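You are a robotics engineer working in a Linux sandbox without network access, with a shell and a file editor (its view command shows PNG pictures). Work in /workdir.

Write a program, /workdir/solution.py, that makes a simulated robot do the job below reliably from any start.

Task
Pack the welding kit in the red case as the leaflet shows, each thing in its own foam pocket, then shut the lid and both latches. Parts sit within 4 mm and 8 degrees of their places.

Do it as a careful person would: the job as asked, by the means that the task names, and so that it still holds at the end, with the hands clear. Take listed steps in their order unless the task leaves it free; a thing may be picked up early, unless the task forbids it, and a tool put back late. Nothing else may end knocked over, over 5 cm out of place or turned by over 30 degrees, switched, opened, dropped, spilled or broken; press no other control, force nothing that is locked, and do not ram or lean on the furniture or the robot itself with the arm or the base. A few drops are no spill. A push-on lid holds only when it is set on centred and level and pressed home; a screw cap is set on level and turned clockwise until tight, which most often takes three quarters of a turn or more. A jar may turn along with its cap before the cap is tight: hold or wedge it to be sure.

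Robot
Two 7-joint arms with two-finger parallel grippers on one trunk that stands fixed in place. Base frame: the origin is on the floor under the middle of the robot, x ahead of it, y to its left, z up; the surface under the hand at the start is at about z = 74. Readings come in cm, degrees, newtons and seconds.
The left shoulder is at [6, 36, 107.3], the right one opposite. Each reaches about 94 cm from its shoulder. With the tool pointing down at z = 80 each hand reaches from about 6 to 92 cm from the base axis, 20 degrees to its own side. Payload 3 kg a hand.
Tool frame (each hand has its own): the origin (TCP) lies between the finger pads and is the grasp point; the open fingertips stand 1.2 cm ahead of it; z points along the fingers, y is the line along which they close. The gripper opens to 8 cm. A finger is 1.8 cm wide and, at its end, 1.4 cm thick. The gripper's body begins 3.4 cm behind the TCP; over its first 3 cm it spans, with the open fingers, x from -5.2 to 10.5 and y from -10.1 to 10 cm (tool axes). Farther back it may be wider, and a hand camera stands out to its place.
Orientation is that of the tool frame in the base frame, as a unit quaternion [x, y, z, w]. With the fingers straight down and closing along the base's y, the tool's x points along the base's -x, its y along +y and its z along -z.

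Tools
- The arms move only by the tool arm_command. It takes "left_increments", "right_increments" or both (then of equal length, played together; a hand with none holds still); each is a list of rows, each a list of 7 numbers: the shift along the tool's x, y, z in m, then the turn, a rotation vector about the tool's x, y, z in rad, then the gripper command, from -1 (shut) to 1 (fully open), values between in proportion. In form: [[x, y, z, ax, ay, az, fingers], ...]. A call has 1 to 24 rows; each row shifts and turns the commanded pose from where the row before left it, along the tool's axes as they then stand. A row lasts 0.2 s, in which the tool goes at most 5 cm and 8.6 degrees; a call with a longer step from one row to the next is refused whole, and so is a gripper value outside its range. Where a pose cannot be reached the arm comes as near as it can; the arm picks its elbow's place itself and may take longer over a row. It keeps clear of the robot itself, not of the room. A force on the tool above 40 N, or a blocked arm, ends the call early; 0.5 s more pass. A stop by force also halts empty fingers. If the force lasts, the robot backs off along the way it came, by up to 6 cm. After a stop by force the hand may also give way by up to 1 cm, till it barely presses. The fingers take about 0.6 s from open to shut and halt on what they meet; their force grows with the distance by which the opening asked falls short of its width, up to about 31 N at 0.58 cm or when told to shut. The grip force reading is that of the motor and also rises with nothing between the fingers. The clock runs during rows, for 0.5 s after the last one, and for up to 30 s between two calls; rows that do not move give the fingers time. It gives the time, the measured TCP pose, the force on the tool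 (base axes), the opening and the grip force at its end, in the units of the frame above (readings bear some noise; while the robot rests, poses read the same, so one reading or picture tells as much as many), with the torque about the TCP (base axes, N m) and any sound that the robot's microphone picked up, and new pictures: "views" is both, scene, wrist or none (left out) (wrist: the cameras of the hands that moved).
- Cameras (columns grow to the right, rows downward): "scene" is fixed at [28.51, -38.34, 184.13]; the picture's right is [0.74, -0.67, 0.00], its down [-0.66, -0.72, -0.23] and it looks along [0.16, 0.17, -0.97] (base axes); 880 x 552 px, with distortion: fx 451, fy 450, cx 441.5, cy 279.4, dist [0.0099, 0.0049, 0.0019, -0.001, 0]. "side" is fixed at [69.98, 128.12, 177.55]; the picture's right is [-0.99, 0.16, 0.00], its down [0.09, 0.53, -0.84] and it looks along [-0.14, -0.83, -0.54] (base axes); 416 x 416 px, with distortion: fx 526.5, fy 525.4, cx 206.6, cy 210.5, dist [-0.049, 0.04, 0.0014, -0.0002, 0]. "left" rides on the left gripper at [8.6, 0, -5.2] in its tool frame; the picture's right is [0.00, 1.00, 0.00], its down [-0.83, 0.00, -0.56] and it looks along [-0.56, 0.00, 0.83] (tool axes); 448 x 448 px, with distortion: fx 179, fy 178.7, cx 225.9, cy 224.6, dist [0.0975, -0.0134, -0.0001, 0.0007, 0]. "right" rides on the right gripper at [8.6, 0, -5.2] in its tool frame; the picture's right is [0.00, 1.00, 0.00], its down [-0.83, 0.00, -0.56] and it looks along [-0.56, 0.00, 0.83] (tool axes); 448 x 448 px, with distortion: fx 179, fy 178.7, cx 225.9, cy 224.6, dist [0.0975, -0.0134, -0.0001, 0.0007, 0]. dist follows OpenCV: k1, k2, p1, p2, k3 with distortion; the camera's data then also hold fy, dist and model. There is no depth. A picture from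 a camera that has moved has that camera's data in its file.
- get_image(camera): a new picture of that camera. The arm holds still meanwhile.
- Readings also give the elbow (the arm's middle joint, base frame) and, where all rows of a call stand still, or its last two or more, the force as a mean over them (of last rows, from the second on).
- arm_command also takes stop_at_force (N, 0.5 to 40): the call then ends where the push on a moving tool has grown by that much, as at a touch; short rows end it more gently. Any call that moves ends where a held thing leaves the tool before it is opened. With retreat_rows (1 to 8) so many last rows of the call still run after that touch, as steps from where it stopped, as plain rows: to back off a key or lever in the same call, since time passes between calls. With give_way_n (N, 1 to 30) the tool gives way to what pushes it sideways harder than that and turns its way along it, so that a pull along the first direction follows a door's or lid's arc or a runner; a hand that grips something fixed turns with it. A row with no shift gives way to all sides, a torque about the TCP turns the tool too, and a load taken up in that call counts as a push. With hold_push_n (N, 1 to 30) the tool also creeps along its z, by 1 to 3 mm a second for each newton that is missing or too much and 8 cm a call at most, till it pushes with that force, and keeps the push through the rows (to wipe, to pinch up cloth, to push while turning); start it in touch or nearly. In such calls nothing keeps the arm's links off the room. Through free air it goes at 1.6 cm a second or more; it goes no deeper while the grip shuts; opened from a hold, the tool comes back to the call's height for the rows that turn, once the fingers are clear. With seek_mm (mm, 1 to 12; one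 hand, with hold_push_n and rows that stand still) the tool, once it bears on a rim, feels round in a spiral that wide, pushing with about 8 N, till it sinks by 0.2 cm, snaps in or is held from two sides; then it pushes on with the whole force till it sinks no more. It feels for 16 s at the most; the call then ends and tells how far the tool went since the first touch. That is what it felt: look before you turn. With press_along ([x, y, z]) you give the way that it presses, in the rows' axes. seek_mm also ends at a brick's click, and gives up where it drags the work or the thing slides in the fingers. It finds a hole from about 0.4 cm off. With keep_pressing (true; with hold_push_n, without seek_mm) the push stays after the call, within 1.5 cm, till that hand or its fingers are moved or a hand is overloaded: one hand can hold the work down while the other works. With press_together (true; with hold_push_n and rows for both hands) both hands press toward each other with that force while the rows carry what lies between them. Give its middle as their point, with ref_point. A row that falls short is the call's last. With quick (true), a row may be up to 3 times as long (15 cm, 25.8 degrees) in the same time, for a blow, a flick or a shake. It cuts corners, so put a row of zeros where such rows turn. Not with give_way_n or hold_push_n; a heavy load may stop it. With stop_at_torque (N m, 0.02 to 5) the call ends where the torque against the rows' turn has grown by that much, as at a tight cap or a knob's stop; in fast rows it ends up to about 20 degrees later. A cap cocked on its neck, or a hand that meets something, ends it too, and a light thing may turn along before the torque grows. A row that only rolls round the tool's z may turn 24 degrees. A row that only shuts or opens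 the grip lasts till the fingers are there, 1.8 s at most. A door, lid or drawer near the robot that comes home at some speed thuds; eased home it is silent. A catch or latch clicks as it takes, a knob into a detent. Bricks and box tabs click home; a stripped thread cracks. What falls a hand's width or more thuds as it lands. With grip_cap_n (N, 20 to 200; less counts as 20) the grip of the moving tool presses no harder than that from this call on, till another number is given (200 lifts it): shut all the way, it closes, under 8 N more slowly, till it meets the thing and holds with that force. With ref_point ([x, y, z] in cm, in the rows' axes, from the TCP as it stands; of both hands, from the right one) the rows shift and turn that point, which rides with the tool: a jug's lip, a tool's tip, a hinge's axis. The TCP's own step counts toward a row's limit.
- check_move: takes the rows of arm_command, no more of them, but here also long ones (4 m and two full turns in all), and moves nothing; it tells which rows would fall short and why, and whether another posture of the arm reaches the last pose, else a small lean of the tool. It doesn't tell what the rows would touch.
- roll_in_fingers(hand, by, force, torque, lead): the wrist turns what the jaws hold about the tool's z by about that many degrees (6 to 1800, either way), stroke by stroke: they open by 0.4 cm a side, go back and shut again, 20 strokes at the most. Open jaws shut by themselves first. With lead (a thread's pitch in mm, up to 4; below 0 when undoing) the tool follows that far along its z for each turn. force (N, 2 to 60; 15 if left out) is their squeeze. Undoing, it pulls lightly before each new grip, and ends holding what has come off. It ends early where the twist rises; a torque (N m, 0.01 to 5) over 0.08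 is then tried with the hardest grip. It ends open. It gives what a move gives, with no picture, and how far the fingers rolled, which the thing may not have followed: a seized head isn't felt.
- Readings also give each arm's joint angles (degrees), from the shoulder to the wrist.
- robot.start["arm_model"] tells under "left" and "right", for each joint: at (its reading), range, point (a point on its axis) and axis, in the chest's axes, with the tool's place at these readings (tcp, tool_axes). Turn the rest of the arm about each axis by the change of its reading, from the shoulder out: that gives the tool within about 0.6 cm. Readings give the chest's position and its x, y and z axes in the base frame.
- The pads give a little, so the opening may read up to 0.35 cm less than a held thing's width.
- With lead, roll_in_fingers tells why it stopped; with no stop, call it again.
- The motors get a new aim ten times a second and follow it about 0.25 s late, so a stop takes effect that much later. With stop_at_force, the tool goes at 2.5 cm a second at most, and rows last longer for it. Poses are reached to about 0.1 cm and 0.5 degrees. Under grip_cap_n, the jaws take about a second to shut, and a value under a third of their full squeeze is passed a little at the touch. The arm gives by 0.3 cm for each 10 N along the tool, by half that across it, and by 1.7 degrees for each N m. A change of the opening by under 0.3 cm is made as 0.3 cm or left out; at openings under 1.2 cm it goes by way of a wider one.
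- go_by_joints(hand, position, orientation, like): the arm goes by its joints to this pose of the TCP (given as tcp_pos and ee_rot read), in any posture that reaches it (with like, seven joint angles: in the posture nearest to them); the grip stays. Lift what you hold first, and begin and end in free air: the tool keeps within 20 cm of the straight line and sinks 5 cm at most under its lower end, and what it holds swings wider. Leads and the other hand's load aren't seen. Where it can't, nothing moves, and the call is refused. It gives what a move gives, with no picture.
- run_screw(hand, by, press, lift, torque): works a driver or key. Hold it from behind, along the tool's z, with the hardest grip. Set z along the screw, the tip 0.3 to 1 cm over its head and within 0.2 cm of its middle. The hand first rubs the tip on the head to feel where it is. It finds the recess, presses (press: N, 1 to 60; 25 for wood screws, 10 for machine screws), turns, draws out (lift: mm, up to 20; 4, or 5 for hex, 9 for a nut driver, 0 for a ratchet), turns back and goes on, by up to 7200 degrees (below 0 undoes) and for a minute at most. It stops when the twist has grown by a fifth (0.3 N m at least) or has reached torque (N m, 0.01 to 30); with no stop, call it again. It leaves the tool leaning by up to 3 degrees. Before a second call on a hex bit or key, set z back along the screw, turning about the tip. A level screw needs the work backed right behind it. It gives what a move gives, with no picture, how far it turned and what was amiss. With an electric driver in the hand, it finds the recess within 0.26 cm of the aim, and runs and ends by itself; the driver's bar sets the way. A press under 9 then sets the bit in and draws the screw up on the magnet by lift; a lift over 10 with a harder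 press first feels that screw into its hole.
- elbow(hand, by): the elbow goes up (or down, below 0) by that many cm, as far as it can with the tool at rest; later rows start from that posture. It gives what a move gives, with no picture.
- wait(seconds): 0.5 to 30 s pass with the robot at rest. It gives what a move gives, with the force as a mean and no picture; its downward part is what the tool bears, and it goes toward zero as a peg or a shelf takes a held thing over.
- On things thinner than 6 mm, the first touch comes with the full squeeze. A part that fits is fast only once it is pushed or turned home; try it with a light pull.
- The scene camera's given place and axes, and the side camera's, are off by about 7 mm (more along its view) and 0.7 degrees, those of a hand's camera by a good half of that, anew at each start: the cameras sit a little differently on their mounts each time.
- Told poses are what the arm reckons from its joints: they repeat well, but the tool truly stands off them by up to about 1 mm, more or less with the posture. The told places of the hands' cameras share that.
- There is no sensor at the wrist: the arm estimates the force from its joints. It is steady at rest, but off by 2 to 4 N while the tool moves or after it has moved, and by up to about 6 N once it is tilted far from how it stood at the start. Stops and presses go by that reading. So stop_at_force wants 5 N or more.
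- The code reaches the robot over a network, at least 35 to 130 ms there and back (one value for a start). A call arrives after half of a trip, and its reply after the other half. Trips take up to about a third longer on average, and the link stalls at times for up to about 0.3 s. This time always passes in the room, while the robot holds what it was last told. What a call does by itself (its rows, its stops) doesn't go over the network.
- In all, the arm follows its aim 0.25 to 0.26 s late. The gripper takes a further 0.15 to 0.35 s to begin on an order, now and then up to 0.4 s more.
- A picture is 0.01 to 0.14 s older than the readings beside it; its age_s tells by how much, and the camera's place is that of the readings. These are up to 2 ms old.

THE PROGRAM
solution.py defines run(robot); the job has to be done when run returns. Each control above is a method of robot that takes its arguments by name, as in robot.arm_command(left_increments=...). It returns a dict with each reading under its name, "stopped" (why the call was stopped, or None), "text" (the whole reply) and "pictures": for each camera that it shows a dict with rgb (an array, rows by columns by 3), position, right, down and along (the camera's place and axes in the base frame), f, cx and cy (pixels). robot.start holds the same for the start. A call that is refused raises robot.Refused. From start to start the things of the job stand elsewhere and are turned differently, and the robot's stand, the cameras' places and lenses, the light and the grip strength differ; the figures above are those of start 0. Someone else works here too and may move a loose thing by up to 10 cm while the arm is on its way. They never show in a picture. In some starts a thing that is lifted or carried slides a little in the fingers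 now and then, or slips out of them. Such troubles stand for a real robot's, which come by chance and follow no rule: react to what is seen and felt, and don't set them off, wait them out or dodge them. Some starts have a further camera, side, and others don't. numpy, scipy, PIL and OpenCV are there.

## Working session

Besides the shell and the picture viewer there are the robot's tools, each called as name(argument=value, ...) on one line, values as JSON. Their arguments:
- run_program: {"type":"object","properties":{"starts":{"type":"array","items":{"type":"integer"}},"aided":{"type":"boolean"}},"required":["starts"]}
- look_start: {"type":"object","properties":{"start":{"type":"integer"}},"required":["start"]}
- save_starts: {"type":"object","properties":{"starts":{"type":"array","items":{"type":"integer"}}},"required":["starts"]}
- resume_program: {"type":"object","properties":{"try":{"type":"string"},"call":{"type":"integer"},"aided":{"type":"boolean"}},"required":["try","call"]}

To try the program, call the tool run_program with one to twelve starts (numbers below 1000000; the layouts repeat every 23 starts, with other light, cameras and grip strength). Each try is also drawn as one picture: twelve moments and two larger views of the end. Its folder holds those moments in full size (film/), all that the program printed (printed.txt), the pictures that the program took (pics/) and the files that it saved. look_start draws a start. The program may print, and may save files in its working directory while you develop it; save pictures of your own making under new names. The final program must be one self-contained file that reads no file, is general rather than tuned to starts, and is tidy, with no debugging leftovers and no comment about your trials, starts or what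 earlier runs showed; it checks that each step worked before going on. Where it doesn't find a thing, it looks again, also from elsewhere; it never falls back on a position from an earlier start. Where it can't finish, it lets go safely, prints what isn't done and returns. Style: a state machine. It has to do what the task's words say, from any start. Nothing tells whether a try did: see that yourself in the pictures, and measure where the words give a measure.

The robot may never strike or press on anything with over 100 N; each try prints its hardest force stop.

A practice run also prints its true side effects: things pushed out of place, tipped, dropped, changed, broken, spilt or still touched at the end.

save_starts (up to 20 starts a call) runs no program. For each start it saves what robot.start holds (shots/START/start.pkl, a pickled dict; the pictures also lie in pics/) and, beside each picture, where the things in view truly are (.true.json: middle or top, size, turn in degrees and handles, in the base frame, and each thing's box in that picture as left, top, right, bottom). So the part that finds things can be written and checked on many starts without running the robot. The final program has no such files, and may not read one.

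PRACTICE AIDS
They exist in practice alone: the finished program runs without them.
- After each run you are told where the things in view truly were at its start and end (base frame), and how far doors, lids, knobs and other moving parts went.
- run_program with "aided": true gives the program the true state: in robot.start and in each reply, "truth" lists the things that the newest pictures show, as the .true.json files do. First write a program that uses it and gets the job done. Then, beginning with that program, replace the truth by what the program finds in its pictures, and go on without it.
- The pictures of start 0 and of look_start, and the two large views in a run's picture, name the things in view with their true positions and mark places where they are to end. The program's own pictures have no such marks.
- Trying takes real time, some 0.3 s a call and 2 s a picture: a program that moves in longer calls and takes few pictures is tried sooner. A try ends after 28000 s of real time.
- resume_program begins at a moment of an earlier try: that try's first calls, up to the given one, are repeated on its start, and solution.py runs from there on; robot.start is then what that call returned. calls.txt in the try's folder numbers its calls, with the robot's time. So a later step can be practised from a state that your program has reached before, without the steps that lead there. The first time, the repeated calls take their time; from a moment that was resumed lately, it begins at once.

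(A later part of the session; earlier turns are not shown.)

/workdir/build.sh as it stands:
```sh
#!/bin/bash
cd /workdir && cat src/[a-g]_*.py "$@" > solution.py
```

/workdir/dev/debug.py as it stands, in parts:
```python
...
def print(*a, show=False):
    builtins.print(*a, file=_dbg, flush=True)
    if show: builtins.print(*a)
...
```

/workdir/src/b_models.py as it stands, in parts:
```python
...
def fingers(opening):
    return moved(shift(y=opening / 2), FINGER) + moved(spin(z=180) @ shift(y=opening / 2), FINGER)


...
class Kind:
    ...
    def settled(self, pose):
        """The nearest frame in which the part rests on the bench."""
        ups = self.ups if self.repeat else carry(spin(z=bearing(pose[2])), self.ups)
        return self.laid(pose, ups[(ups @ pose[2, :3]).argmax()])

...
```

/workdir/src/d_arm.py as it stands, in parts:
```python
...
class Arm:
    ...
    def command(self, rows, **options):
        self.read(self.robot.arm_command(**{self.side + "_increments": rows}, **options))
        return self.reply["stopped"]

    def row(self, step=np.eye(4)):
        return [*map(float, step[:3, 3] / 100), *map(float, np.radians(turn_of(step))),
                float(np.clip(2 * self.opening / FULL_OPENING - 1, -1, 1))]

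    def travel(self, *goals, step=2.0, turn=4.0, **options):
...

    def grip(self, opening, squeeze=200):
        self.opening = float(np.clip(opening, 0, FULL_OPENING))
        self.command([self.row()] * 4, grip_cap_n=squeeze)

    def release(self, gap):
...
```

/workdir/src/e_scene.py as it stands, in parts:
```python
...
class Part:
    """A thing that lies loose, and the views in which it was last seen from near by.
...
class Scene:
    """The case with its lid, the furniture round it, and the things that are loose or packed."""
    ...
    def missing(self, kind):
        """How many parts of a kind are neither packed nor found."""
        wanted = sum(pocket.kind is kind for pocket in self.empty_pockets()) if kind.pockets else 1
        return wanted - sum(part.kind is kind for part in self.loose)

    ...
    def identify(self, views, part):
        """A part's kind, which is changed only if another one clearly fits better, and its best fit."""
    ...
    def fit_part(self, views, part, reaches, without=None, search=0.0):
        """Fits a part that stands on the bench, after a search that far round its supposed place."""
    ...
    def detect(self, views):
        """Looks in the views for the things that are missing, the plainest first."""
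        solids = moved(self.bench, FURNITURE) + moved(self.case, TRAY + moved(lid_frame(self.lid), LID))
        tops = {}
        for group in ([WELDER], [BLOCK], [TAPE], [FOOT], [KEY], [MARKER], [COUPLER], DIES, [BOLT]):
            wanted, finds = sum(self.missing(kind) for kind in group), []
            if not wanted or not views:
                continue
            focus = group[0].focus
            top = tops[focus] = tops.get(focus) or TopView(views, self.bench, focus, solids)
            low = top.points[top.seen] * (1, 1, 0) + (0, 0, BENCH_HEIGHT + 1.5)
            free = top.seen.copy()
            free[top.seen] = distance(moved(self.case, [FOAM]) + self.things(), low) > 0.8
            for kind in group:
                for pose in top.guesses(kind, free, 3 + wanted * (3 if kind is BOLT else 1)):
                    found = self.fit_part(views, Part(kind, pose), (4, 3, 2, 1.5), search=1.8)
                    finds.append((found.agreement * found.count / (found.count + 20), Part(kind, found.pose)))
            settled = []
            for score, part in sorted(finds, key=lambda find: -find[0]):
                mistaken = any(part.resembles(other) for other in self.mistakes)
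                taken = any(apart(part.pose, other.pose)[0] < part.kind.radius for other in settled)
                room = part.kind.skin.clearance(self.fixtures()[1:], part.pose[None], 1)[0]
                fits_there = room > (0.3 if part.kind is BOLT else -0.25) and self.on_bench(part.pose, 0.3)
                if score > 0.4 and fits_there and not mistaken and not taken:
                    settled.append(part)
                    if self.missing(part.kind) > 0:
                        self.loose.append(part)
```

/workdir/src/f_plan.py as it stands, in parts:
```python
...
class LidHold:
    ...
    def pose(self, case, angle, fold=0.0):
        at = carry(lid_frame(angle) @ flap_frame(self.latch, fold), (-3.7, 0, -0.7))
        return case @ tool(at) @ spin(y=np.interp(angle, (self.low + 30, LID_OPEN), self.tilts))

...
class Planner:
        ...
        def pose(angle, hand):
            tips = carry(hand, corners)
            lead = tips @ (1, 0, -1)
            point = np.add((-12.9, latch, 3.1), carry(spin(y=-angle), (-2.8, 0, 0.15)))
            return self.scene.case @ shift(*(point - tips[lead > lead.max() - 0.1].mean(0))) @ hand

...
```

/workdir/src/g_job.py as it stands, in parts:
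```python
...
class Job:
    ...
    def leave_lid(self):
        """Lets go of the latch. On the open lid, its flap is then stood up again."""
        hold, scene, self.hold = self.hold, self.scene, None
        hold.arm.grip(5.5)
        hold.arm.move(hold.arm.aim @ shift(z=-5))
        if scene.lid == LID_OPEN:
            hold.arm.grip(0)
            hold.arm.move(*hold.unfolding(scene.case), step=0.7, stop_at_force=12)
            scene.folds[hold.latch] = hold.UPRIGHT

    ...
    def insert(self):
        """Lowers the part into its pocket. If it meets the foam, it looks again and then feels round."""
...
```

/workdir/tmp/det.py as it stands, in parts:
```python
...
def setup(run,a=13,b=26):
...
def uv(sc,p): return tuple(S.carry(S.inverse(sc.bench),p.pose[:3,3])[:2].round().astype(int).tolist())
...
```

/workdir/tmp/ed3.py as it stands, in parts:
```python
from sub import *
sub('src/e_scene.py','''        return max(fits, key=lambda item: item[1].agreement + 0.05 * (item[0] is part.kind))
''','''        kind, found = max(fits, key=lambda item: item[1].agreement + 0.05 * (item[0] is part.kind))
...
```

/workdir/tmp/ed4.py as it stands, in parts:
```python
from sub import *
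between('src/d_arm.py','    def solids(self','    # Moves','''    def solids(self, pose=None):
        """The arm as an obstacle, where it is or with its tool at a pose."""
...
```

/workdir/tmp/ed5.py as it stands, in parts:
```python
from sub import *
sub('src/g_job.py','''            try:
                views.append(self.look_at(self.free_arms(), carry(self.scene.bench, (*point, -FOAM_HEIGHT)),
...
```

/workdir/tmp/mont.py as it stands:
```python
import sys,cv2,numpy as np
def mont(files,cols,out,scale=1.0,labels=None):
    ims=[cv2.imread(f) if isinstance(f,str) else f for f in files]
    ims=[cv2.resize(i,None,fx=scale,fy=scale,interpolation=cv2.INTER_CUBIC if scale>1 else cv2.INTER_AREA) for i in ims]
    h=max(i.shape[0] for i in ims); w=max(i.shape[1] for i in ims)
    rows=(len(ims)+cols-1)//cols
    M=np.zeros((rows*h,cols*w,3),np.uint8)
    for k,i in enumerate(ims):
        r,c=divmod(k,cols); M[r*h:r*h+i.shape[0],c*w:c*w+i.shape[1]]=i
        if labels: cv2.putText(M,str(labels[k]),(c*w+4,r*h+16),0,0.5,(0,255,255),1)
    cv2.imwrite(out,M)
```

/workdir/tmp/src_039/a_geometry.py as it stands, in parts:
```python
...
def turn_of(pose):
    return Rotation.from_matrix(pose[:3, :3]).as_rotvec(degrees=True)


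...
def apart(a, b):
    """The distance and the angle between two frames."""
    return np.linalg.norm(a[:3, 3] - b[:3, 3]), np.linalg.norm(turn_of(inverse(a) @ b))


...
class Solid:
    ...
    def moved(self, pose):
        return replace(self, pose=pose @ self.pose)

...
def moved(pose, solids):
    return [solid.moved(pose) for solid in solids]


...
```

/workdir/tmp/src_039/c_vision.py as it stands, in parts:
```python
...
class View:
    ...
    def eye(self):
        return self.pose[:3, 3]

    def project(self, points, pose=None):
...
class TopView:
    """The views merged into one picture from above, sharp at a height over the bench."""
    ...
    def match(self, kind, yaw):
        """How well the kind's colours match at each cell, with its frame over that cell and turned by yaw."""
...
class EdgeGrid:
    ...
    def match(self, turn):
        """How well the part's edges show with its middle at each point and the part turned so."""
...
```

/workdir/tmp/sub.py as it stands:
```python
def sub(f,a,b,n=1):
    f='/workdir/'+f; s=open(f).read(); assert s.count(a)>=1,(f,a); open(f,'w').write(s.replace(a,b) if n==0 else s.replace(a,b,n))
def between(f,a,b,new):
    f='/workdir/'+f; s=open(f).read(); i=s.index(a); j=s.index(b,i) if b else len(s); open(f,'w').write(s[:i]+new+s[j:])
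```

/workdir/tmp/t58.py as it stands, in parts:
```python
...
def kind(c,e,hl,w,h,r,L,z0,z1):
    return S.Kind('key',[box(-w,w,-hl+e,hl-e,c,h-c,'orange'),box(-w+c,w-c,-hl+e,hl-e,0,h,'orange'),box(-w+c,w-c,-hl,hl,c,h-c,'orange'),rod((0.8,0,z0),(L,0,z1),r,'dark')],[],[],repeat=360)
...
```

```bash
cd /workdir; python3 - <<'E'
import sys; sys.path.insert(0,'tmp')
from sub import *
sub('src/d_arm.py','''    def row(self, step=np.eye(4)):
        return [*map(float, step[:3, 3] / 100), *map(float, np.radians(turn_of(step))),
                float(np.clip(2 * self.opening / FULL_OPENING - 1, -1, 1))]
''','''    def row(self, step=np.eye(4), opening=None):
        fingers_at = 2 * (self.opening if opening is None else opening) / FULL_OPENING - 1
        return [*map(float, step[:3, 3] / 100), *map(float, np.radians(turn_of(step))), float(np.clip(fingers_at, -1, 1))]
''')
sub('src/d_arm.py','''    def grip(self, opening, squeeze=200):
        self.opening = float(np.clip(opening, 0, FULL_OPENING))
        self.command([self.row()] * 4, grip_cap_n=squeeze)
''','''    def grip(self, opening, squeeze=200, gently=False):
        """Sets the fingers. Gently, they close in short steps, so that what lies askew between them can line up."""
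        stops = np.arange(self.opening - 0.4, max(opening, 1.2), -0.4) if gently else ()
        self.opening = float(np.clip(opening, 0, FULL_OPENING))
        self.command([self.row(opening=stop) for stop in stops] + [self.row()] * 4, grip_cap_n=squeeze)
''')
sub('src/g_job.py','''        arm.grip(0)
        if not grasp.width''','''        arm.grip(0, gently=grasp.span > grasp.width + 0.3)
        if not grasp.width''')
E
./build.sh; cat tmp/det.py | head -40; grep -n "class TopView" -A75 src/c_vision.py
```

```text
import sys; sys.path.insert(0,'/workdir/tmp')
from show import *
import time,glob,os
np.set_printoptions(suppress=True,precision=2,linewidth=170)
def kind_of(n):
    for k in S.KIT:
        if k.name in n: return k
def setup(run,a=13,b=26):
    d,vs=load(run); sc=S.Scene(S.level(d['case'],S.FOAM_TOP)); vs=vs[:b]
    if run<'016':
        f=f'/workdir/tmp/cal_{run}.pkl'
        if not os.path.exists(f):
            for grp in (vs[1:7],vs[7:13]): sc.case=sc.fit_case(grp,(4,3,2,1.5),grp[0].arm).pose
            pickle.dump((sc.case,vs[1].arm.mount,vs[7].arm.mount),open(f,'wb'))
        sc.case,vs[1].arm.mount,vs[7].arm.mount=pickle.load(open(f,'rb')); sc.bench=S.level(sc.case,S.FOAM_TOP)
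    T={(t['name'],tuple(t['centre'])):t for v in vs[:b] for t in v.e['truth'] or []}
    truth=[S.Part(kind_of(t['name']),S.frame((*t['centre'][:2],74),(0,0,t['yaw']))) for t in T.values() if kind_of(t['name']) not in (None,S.KEY)]
    return sc,vs[a:b],truth
def uv(sc,p): return tuple(S.carry(S.inverse(sc.bench),p.pose[:3,3])[:2].round().astype(int).tolist())
def nm(k): return ''.join(w[:3] for w in k.name.split()[:2])
def one(run):
    sc,vs,truth=setup(run); t=time.time(); sc.detect(vs); t=time.time()-t; out=[]
    for p in truth:
        q=min(sc.loose,key=lambda q:S.apart(p.pose,q.pose)[0]); far=S.apart(p.pose,q.pose)[0]
        if far<.6 and q.kind is p.kind:
            f=sc.fit_part(vs,q,(1.5,)); g=f.agreement*f.count/(f.count+20)
            if p.kind.repeat and abs((S.heading(S.inverse(p.pose)@q.pose)+p.kind.repeat/2)%p.kind.repeat-p.kind.repeat/2)>4: out.append(f'YAW {nm(p.kind)} {S.heading(S.inverse(p.pose)@q.pose):.0f}')
            if g<.55: out.append(f"weak {nm(p.kind)} {g:.2f}")
            continue
        if sc.behind_lid(p) and far>1: continue
        f=sc.fit_part(vs,p,(5,3,1.5),q if far<1 else None)
        out.append(f"{'MISS' if far>1 else 'as-'+nm(q.kind)} {nm(p.kind)}{uv(sc,p)} {f.agreement:.2f}/{f.count}")
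    for q in sc.loose:
        if q.kind not in (S.BLOCK,S.KEY) and min(S.apart(p.pose,q.pose)[0] for p in truth)>1: out.append(f"FALSE {nm(q.kind)}{uv(sc,q)}")
    if sc.missing(S.BLOCK): out.append('noblock')
    return f"{run} {t:.0f}s key{[uv(sc,q) for q in sc.loose if q.kind is S.KEY]} "+'; '.join(out)
if __name__=='__main__':
    from multiprocessing import Pool
    runs=[os.path.basename(r) for pat in sys.argv[1:] for r in sorted(glob.glob(f'/workdir/runs/{pat}*'))]
    with Pool(2) as P:
193:class TopView:
194-    """The views merged into one picture from above, sharp at a height over the bench."""
195-
196-    CELL = 0.2
197-
198-    def __init__(self, views, bench, height, solids):
199-        xs, ys = np.arange(-21.2, 46, self.CELL), np.arange(-45, 58, self.CELL)
200-        points = plane_points(bench, xs, ys, height - FOAM_HEIGHT)
201-        total, weights = np.zeros(points.shape), np.full(points.shape[:2], 1e-12)
202-        for view in views:
203-            far = np.linalg.norm(view.eye - points, axis=-1)
204-            steep = (view.eye[2] - points[..., 2]) / far
205-            seen = (steep > 0.45) & (far < 42)
206-            seen[seen] = view.sees(points[seen], solids)
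207-            weight = seen * steep ** 10 / far ** 2
208-            total += weight[..., None] * view.sample(view.project(points))
209-            weights += weight
210-        self.points, self.seen, self.yaw = points, weights > 1e-9, heading(bench)
211-        closest = ndimage.distance_transform_edt(~self.seen, return_distances=False, return_indices=True)
212-        shades = np.log(np.maximum(total / weights[..., None], 0) + 0.1)[tuple(closest)].astype(np.float32)
213-        self.light = shades.mean(-1)
214-        self.tint = (shades - self.light[..., None]) @ np.exp(np.radians([0, 120, 240]) * 1j)
215-
216-    def showing(self, colour):
217-        """How strongly each cell shows a colour."""
218-        if colour in HUES:
219-            hue, spread_of_hue = HUES[colour]
220-            off = np.angle(self.tint * np.exp(-1j * np.radians(hue)), deg=True)
221-            return np.minimum(np.abs(self.tint), 0.7) * np.exp(-(off / spread_of_hue) ** 2)
222-        return self.light * (-1 if colour in ("dark", "hole") else 1) - 0.5 * np.abs(self.tint)
223-
224-    def match(self, kind, yaw):
225-        """How well the kind's colours match at each cell, with its frame over that cell and turned by yaw."""
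226-        cells = int((kind.radius + 3) / self.CELL)
227-        points = plane_points(np.eye(4), *[np.arange(-cells, cells + 1) * self.CELL] * 2, 0)
228-        tops = np.array([solid.moved(spin(z=yaw)).met(np.array([0, 0, 1e3]), points) for solid in kind.solids])
229-        colours = np.where(np.isfinite(tops.min(0)), np.array([s.colour for s in kind.solids])[tops.argmin(0)], "")
230-        scores = []
231-        for colour in kind.colours:
232-            inside = (colours == colour) | (colours == "hole") & (colour == "dark")
233-            if inside.any():
234-                around = ndimage.binary_dilation(inside, iterations=2 if kind.radius < 1.5 else 4) & ~inside
235-                scores.append(cv2.filter2D(self.showing(colour).astype(np.float32), -1,
236-                                           (inside / inside.sum() - around / around.sum()).astype(np.float32)))
237-        return np.prod(np.maximum(scores, 0), axis=0) ** (1 / len(scores))
238-
239-    def guesses(self, kind, free, count):
240-        """Frames in which a part of that kind may stand, at up to count places among the free cells."""
241-        yaws = np.arange(0, kind.repeat or 1, 10)
242-        scores = np.array([self.match(kind, yaw) for yaw in yaws])
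243-        best = scores.max(0) * (self.seen & free)
244-        rows, columns = np.nonzero((best == ndimage.maximum_filter(best, 13)) & (best > 0.02))
245-        for k in np.argsort(-best[rows, columns])[:count]:
246-            by_yaw = scores[:, rows[k], columns[k]]
247-            peaks = (by_yaw >= np.maximum(np.roll(by_yaw, 1), np.roll(by_yaw, -1))) & (by_yaw > 0.85 * by_yaw.max())
248-            for yaw in yaws[peaks][np.argsort(-by_yaw[peaks])[:4]]:
249-                yield frame((*self.points[rows[k], columns[k], :2], BENCH_HEIGHT), (0, 0, self.yaw + yaw))
250-
251-
252-class EdgeGrid:
253-    """For a grid of points round a place: how clearly each view shows an edge there, by its way and contrast."""
254-
255-    WAYS = circle(16)[:, :2].astype(np.float32)
256-
257-    def __init__(self, views, kind, place, reach):
258-        self.views, self.kind = views, kind
259-        self.cell = np.clip(kind.size / 9, 0.22, 0.5)
260-        self.margin = int(kind.size / self.cell) + 2
261-        lines = [np.arange(-self.margin, size / self.cell + self.margin) * self.cell for size in (2 * reach, 2 * reach, 8.5)]
262-        grid = np.stack(np.meshgrid(*lines, indexing="ij"), -1) + (*(place[:2] - reach), BENCH_HEIGHT)
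263-        self.points = grid[(slice(self.margin, -self.margin),) * 3]
264-        self.place, self.steps = self.points.mean((0, 1, 2)), {}
265-        for view in views:
266-            seen = view.sees(grid)
267-            columns, rows = np.moveaxis(np.rint(view.project(grid) * seen[..., None]).astype(int), -1, 0)
268-            for contrast in {CONTRASTS[solid.colour] for solid in (*kind.solids, *kind.faint) if solid.colour}:
```

```bash
cd /workdir; cat tmp/show.py | head -40; cat > tmp/t123.py <<'E'
from det import *
sc,vs,truth=setup('040_start198',13,26)
p=[p for p in truth if p.kind.name=='large cup die'][0]; print(uv(sc,p))
for i,v in enumerate(vs):
    if np.linalg.norm(v.eye-p.pose[:3,3])<33:
        f=sc.fit_part([v],p,(2,1.5)); print(i,round(np.linalg.norm(v.eye-p.pose[:3,3])),f"{f.agreement:.2f} n{f.count}",v.project(p.pose[None,:3,3]).round())
f=sc.fit_part(vs,p,(2,1.5)); print('all',f.agreement,f.count)
fp=S.Scene.fit_part
def logged(self,views,part,reaches,without=None,search=0.0):
    f=fp(self,views,part,reaches,without,search)
    if part.kind in S.DIES and S.apart(part.pose,p.pose)[0]<4: print(part.kind.name,(part.pose-p.pose)[:2,3],(f.pose-p.pose)[:2,3],f"{f.agreement:.2f} n{f.count}")
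    return f
S.Scene.fit_part=logged
sc.detect(vs)
top=S.TopView(vs,sc.bench,p.kind.focus,S.moved(sc.bench,S.FURNITURE))
m=top.match(p.kind,0); i,j=np.unravel_index(np.linalg.norm(top.points[...,:2]-p.pose[:2,3],axis=-1).argmin(),m.shape); print('match',m[max(0,i-3):i+4,j-3:j+4].max())
from PIL import Image
a=np.clip(np.exp(top.light)-.1,0,1.5); a=(a/a.max()*255).astype('uint8')
ims=[Image.fromarray(a).resize((a.shape[1]*2,a.shape[0]*2))]
W=Image.new('RGB',(1500,700)); W.paste(ims[0],(0,0)); W.paste(Image.fromarray(vs[7].e['pic']['rgb']),(1040,0)); W.save('a.png')
E
cd tmp; python3 t123.py
```

```text
import sys,pickle,numpy as np,cv2,itertools
sys.path.insert(0,'/workdir'); sys.path.insert(0,'/workdir/tmp')
import solution as S
from mont import mont
def canvas(v,crop=None,sc=2,gain=125):
    H,W=v.image.shape[:2]; x0,y0,x1,y1=[int(round(t)) for t in (crop or (0,0,W,H))]
    im=np.clip(v.image*gain,0,255).astype(np.uint8)[:,:,::-1]
    im=cv2.copyMakeBorder(im,300,300,300,300,0)[y0+300:y1+300,x0+300:x1+300]
    return cv2.resize(im,None,fx=sc,fy=sc,interpolation=cv2.INTER_CUBIC),(x0,y0,sc)
def dots(cv,uv,col=(0,255,255),r=1):
    im,(x0,y0,sc)=cv
    for p in (np.reshape(uv,(-1,2))-(x0,y0)+.5)*sc-.5:
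        cv2.circle(im,(int(p[0]*16),int(p[1]*16)),int(r*16),col,-1,cv2.LINE_AA,4)
def outl(cv,v,solids,step=.5,col=(0,255,255),r=.8):
    for s in solids:
        p=s.outline(v.eye,step)[0]
        if len(p):
            ok=(p-v.eye)@v.pose[:3,2]>1; dots(cv,v.project(p[ok]),col,r)
class FakeArm:
    def __init__(s,side,mount,camera): s.side=side; s.mount=mount; s.camera=camera
def load(run):
    d=pickle.load(open(f'/workdir/runs/{run}/log.pkl','rb')); arms={k:FakeArm(k,m,d.get('cameras',{}).get(k)) for k,m in d['mounts'].items()}
    vs=[]
    for e in d['log']:
        a=arms[e['side']]; a.pose=e['tool']; a.width=e['width']
        if a.camera is None: a.camera=S.inverse(a.pose)@S.camera_frame(e['pic'])
        v=S.View(e['pic'],a); v.e=e; vs.append(v)
    return d,vs
def overlay(v,kind,pose,size=420,gain=125,pad=12,solids=()):
    e=kind.edges(S.carry(S.inverse(pose),v.eye)); P=S.carry(pose,e[0]); ok=v.sees(P,solids)
    if not ok.any(): return np.zeros((size,size,3),np.uint8)
    P=P[ok]; uv=v.project(P); f,a,c=v.edges(P,e[1][ok]@pose[:3,:3].T,e[2][ok]@pose[:3,:3].T,e[3][ok],1.5)
    m=(uv.min(0)+uv.max(0))/2; h=round(np.ptp(uv,axis=0).max()/2+pad); m=m.round(); cv=canvas(v,(m[0]-h,m[1]-h,m[0]+h,m[1]+h),size/2/h,gain)
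    good=c*np.clip(2-np.abs(((f-uv)*a).sum(1))/.5,0,1)>.5
    dots(cv,uv[good],(255,255,0),1); dots(cv,uv[~good],(0,0,255),1); return cv[0][:size,:size]
(-19, 45)
6 28 0.91 n19 [[455.  43.]]
7 21 0.71 n79 [[224.  37.]]
8 28 0.00 n0 [[ 189. -108.]]
all 0.7570804120007381 98
small cup die [-0.18 -0.1 ] [-0.21 -0.05] 0.49 n104
medium cup die [-0.38  0.1 ] [ 0.17 -0.41] 0.55 n113
large cup die [-0.78  0.31] [ 0.24 -0.25] 0.33 n104
small nose die [-0.18 -0.1 ] [-0.18 -0.05] 0.54 n86
medium nose die [-0.38  0.1 ] [-0.65  0.09] 0.44 n70
large nose die [-0.78  0.31] [ 0.27 -0.23] 0.35 n87
match 0.62425536
```

View /workdir/tmp/a.png

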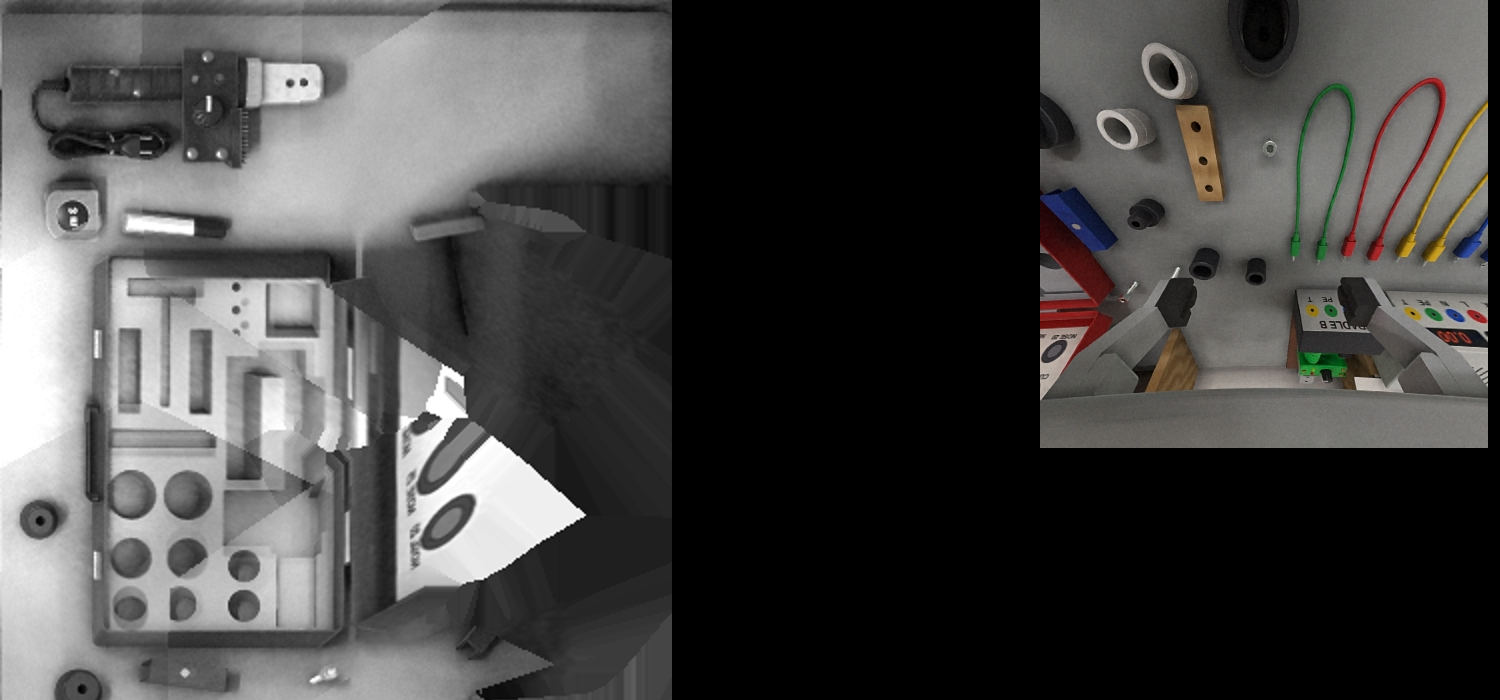

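```bash
cd /workdir; python3 - <<'E'
import sys; sys.path.insert(0,'tmp')
from sub import *
sub('src/e_scene.py','''                    settled.append(part)
                    if self.missing''','''                    if group is DIES and self.missing(part.kind) <= 0:
                        kind, found = self.identify(views, part)
                        part = Part(kind, found.pose)
                    settled.append(part)
                    if self.missing''')
E
./build.sh; cd tmp; python3 t123.py | tail -n 8; OMP_NUM_THREADS=1 timeout 560 python3 det.py 040 037 2>&1 | cut -c1-200
```

```text
large nose die [-0.78  0.31] [ 0.27 -0.23] 0.35 n87
small cup die [ 0.17 -0.41] [ 0.56 -0.46] 0.29 n135
medium cup die [ 0.17 -0.41] [ 0.17 -0.41] 0.54 n113
large cup die [ 0.17 -0.41] [ 0.   -0.02] 0.73 n98
small nose die [ 0.17 -0.41] [-0.19 -0.05] 0.55 n86
medium nose die [ 0.17 -0.41] [ 0.78 -0.28] 0.44 n102
large nose die [ 0.17 -0.41] [-0.01 -0.02] 0.49 n84
match 0.62425536
040:191 32s key[] as-bol bol(11,22) 0.36/97
040:197 32s key[(20,-28)] MISS smacup(29,19) 0.83/38; weak bol 0.50
040:198 32s key[(24,-22)] weak bol 0.39; MISS stafoo(28,17) 0.46/19
040:199 31s key[] weak bol 0.53; MISS bol(-7,50) 0.67/95; weak bol 0.54
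040:201 30s key[(24,-28)] weak mednos 0.52; weak larnos 0.51; weak bol 0.47; weak tapmea 0.42
040:214 31s key[] MISS bol(11,22) 0.43/97
040:220 32s key[(20,-28)] MISS smacup(29,19) 0.86/40
040:221 33s key[(24,-22)] weak larcup 0.52; weak bol 0.54; weak bol 0.41; MISS stafoo(28,17) 0.53/17
040:222 30s key[] 
040:224 28s key[(24,-28)] weak bol 0.50; YAW tapmea 6; weak tapmea 0.34
037:162 28s key[(19,-32)] weak bol 0.55
037:163 30s key[(21,-17)] 
037:164 29s key[(23,-26)] weak bol 0.47; weak bol 0.54; YAW tapmea 4; weak tapmea 0.48
037:165 33s key[(17,-26)] weak bol 0.52; YAW tapmea -90; weak tapmea 0.45
037:166 33s key[(18,-25)] MISS stafoo(19,18) 0.77/33
037:169 38s key[(20,-32)] weak bol 0.52
037:171 32s key[(25,-8)] MISS mednos(17,18) 0.64/121; MISS mar(28,-16) 0.81/59
037:172 34s key[(19,-14)] 
037:177 34s key[(18,-30)] weak bol 0.52
037:179 35s key[(22,-22)] weak bol 0.49
037:182 34s key[] weak medcup 0.52
037:183 32s key[(23,-30)] 
```

```bash
cd /workdir; ./build.sh dev/debug.py
```

```text
(no output)
```

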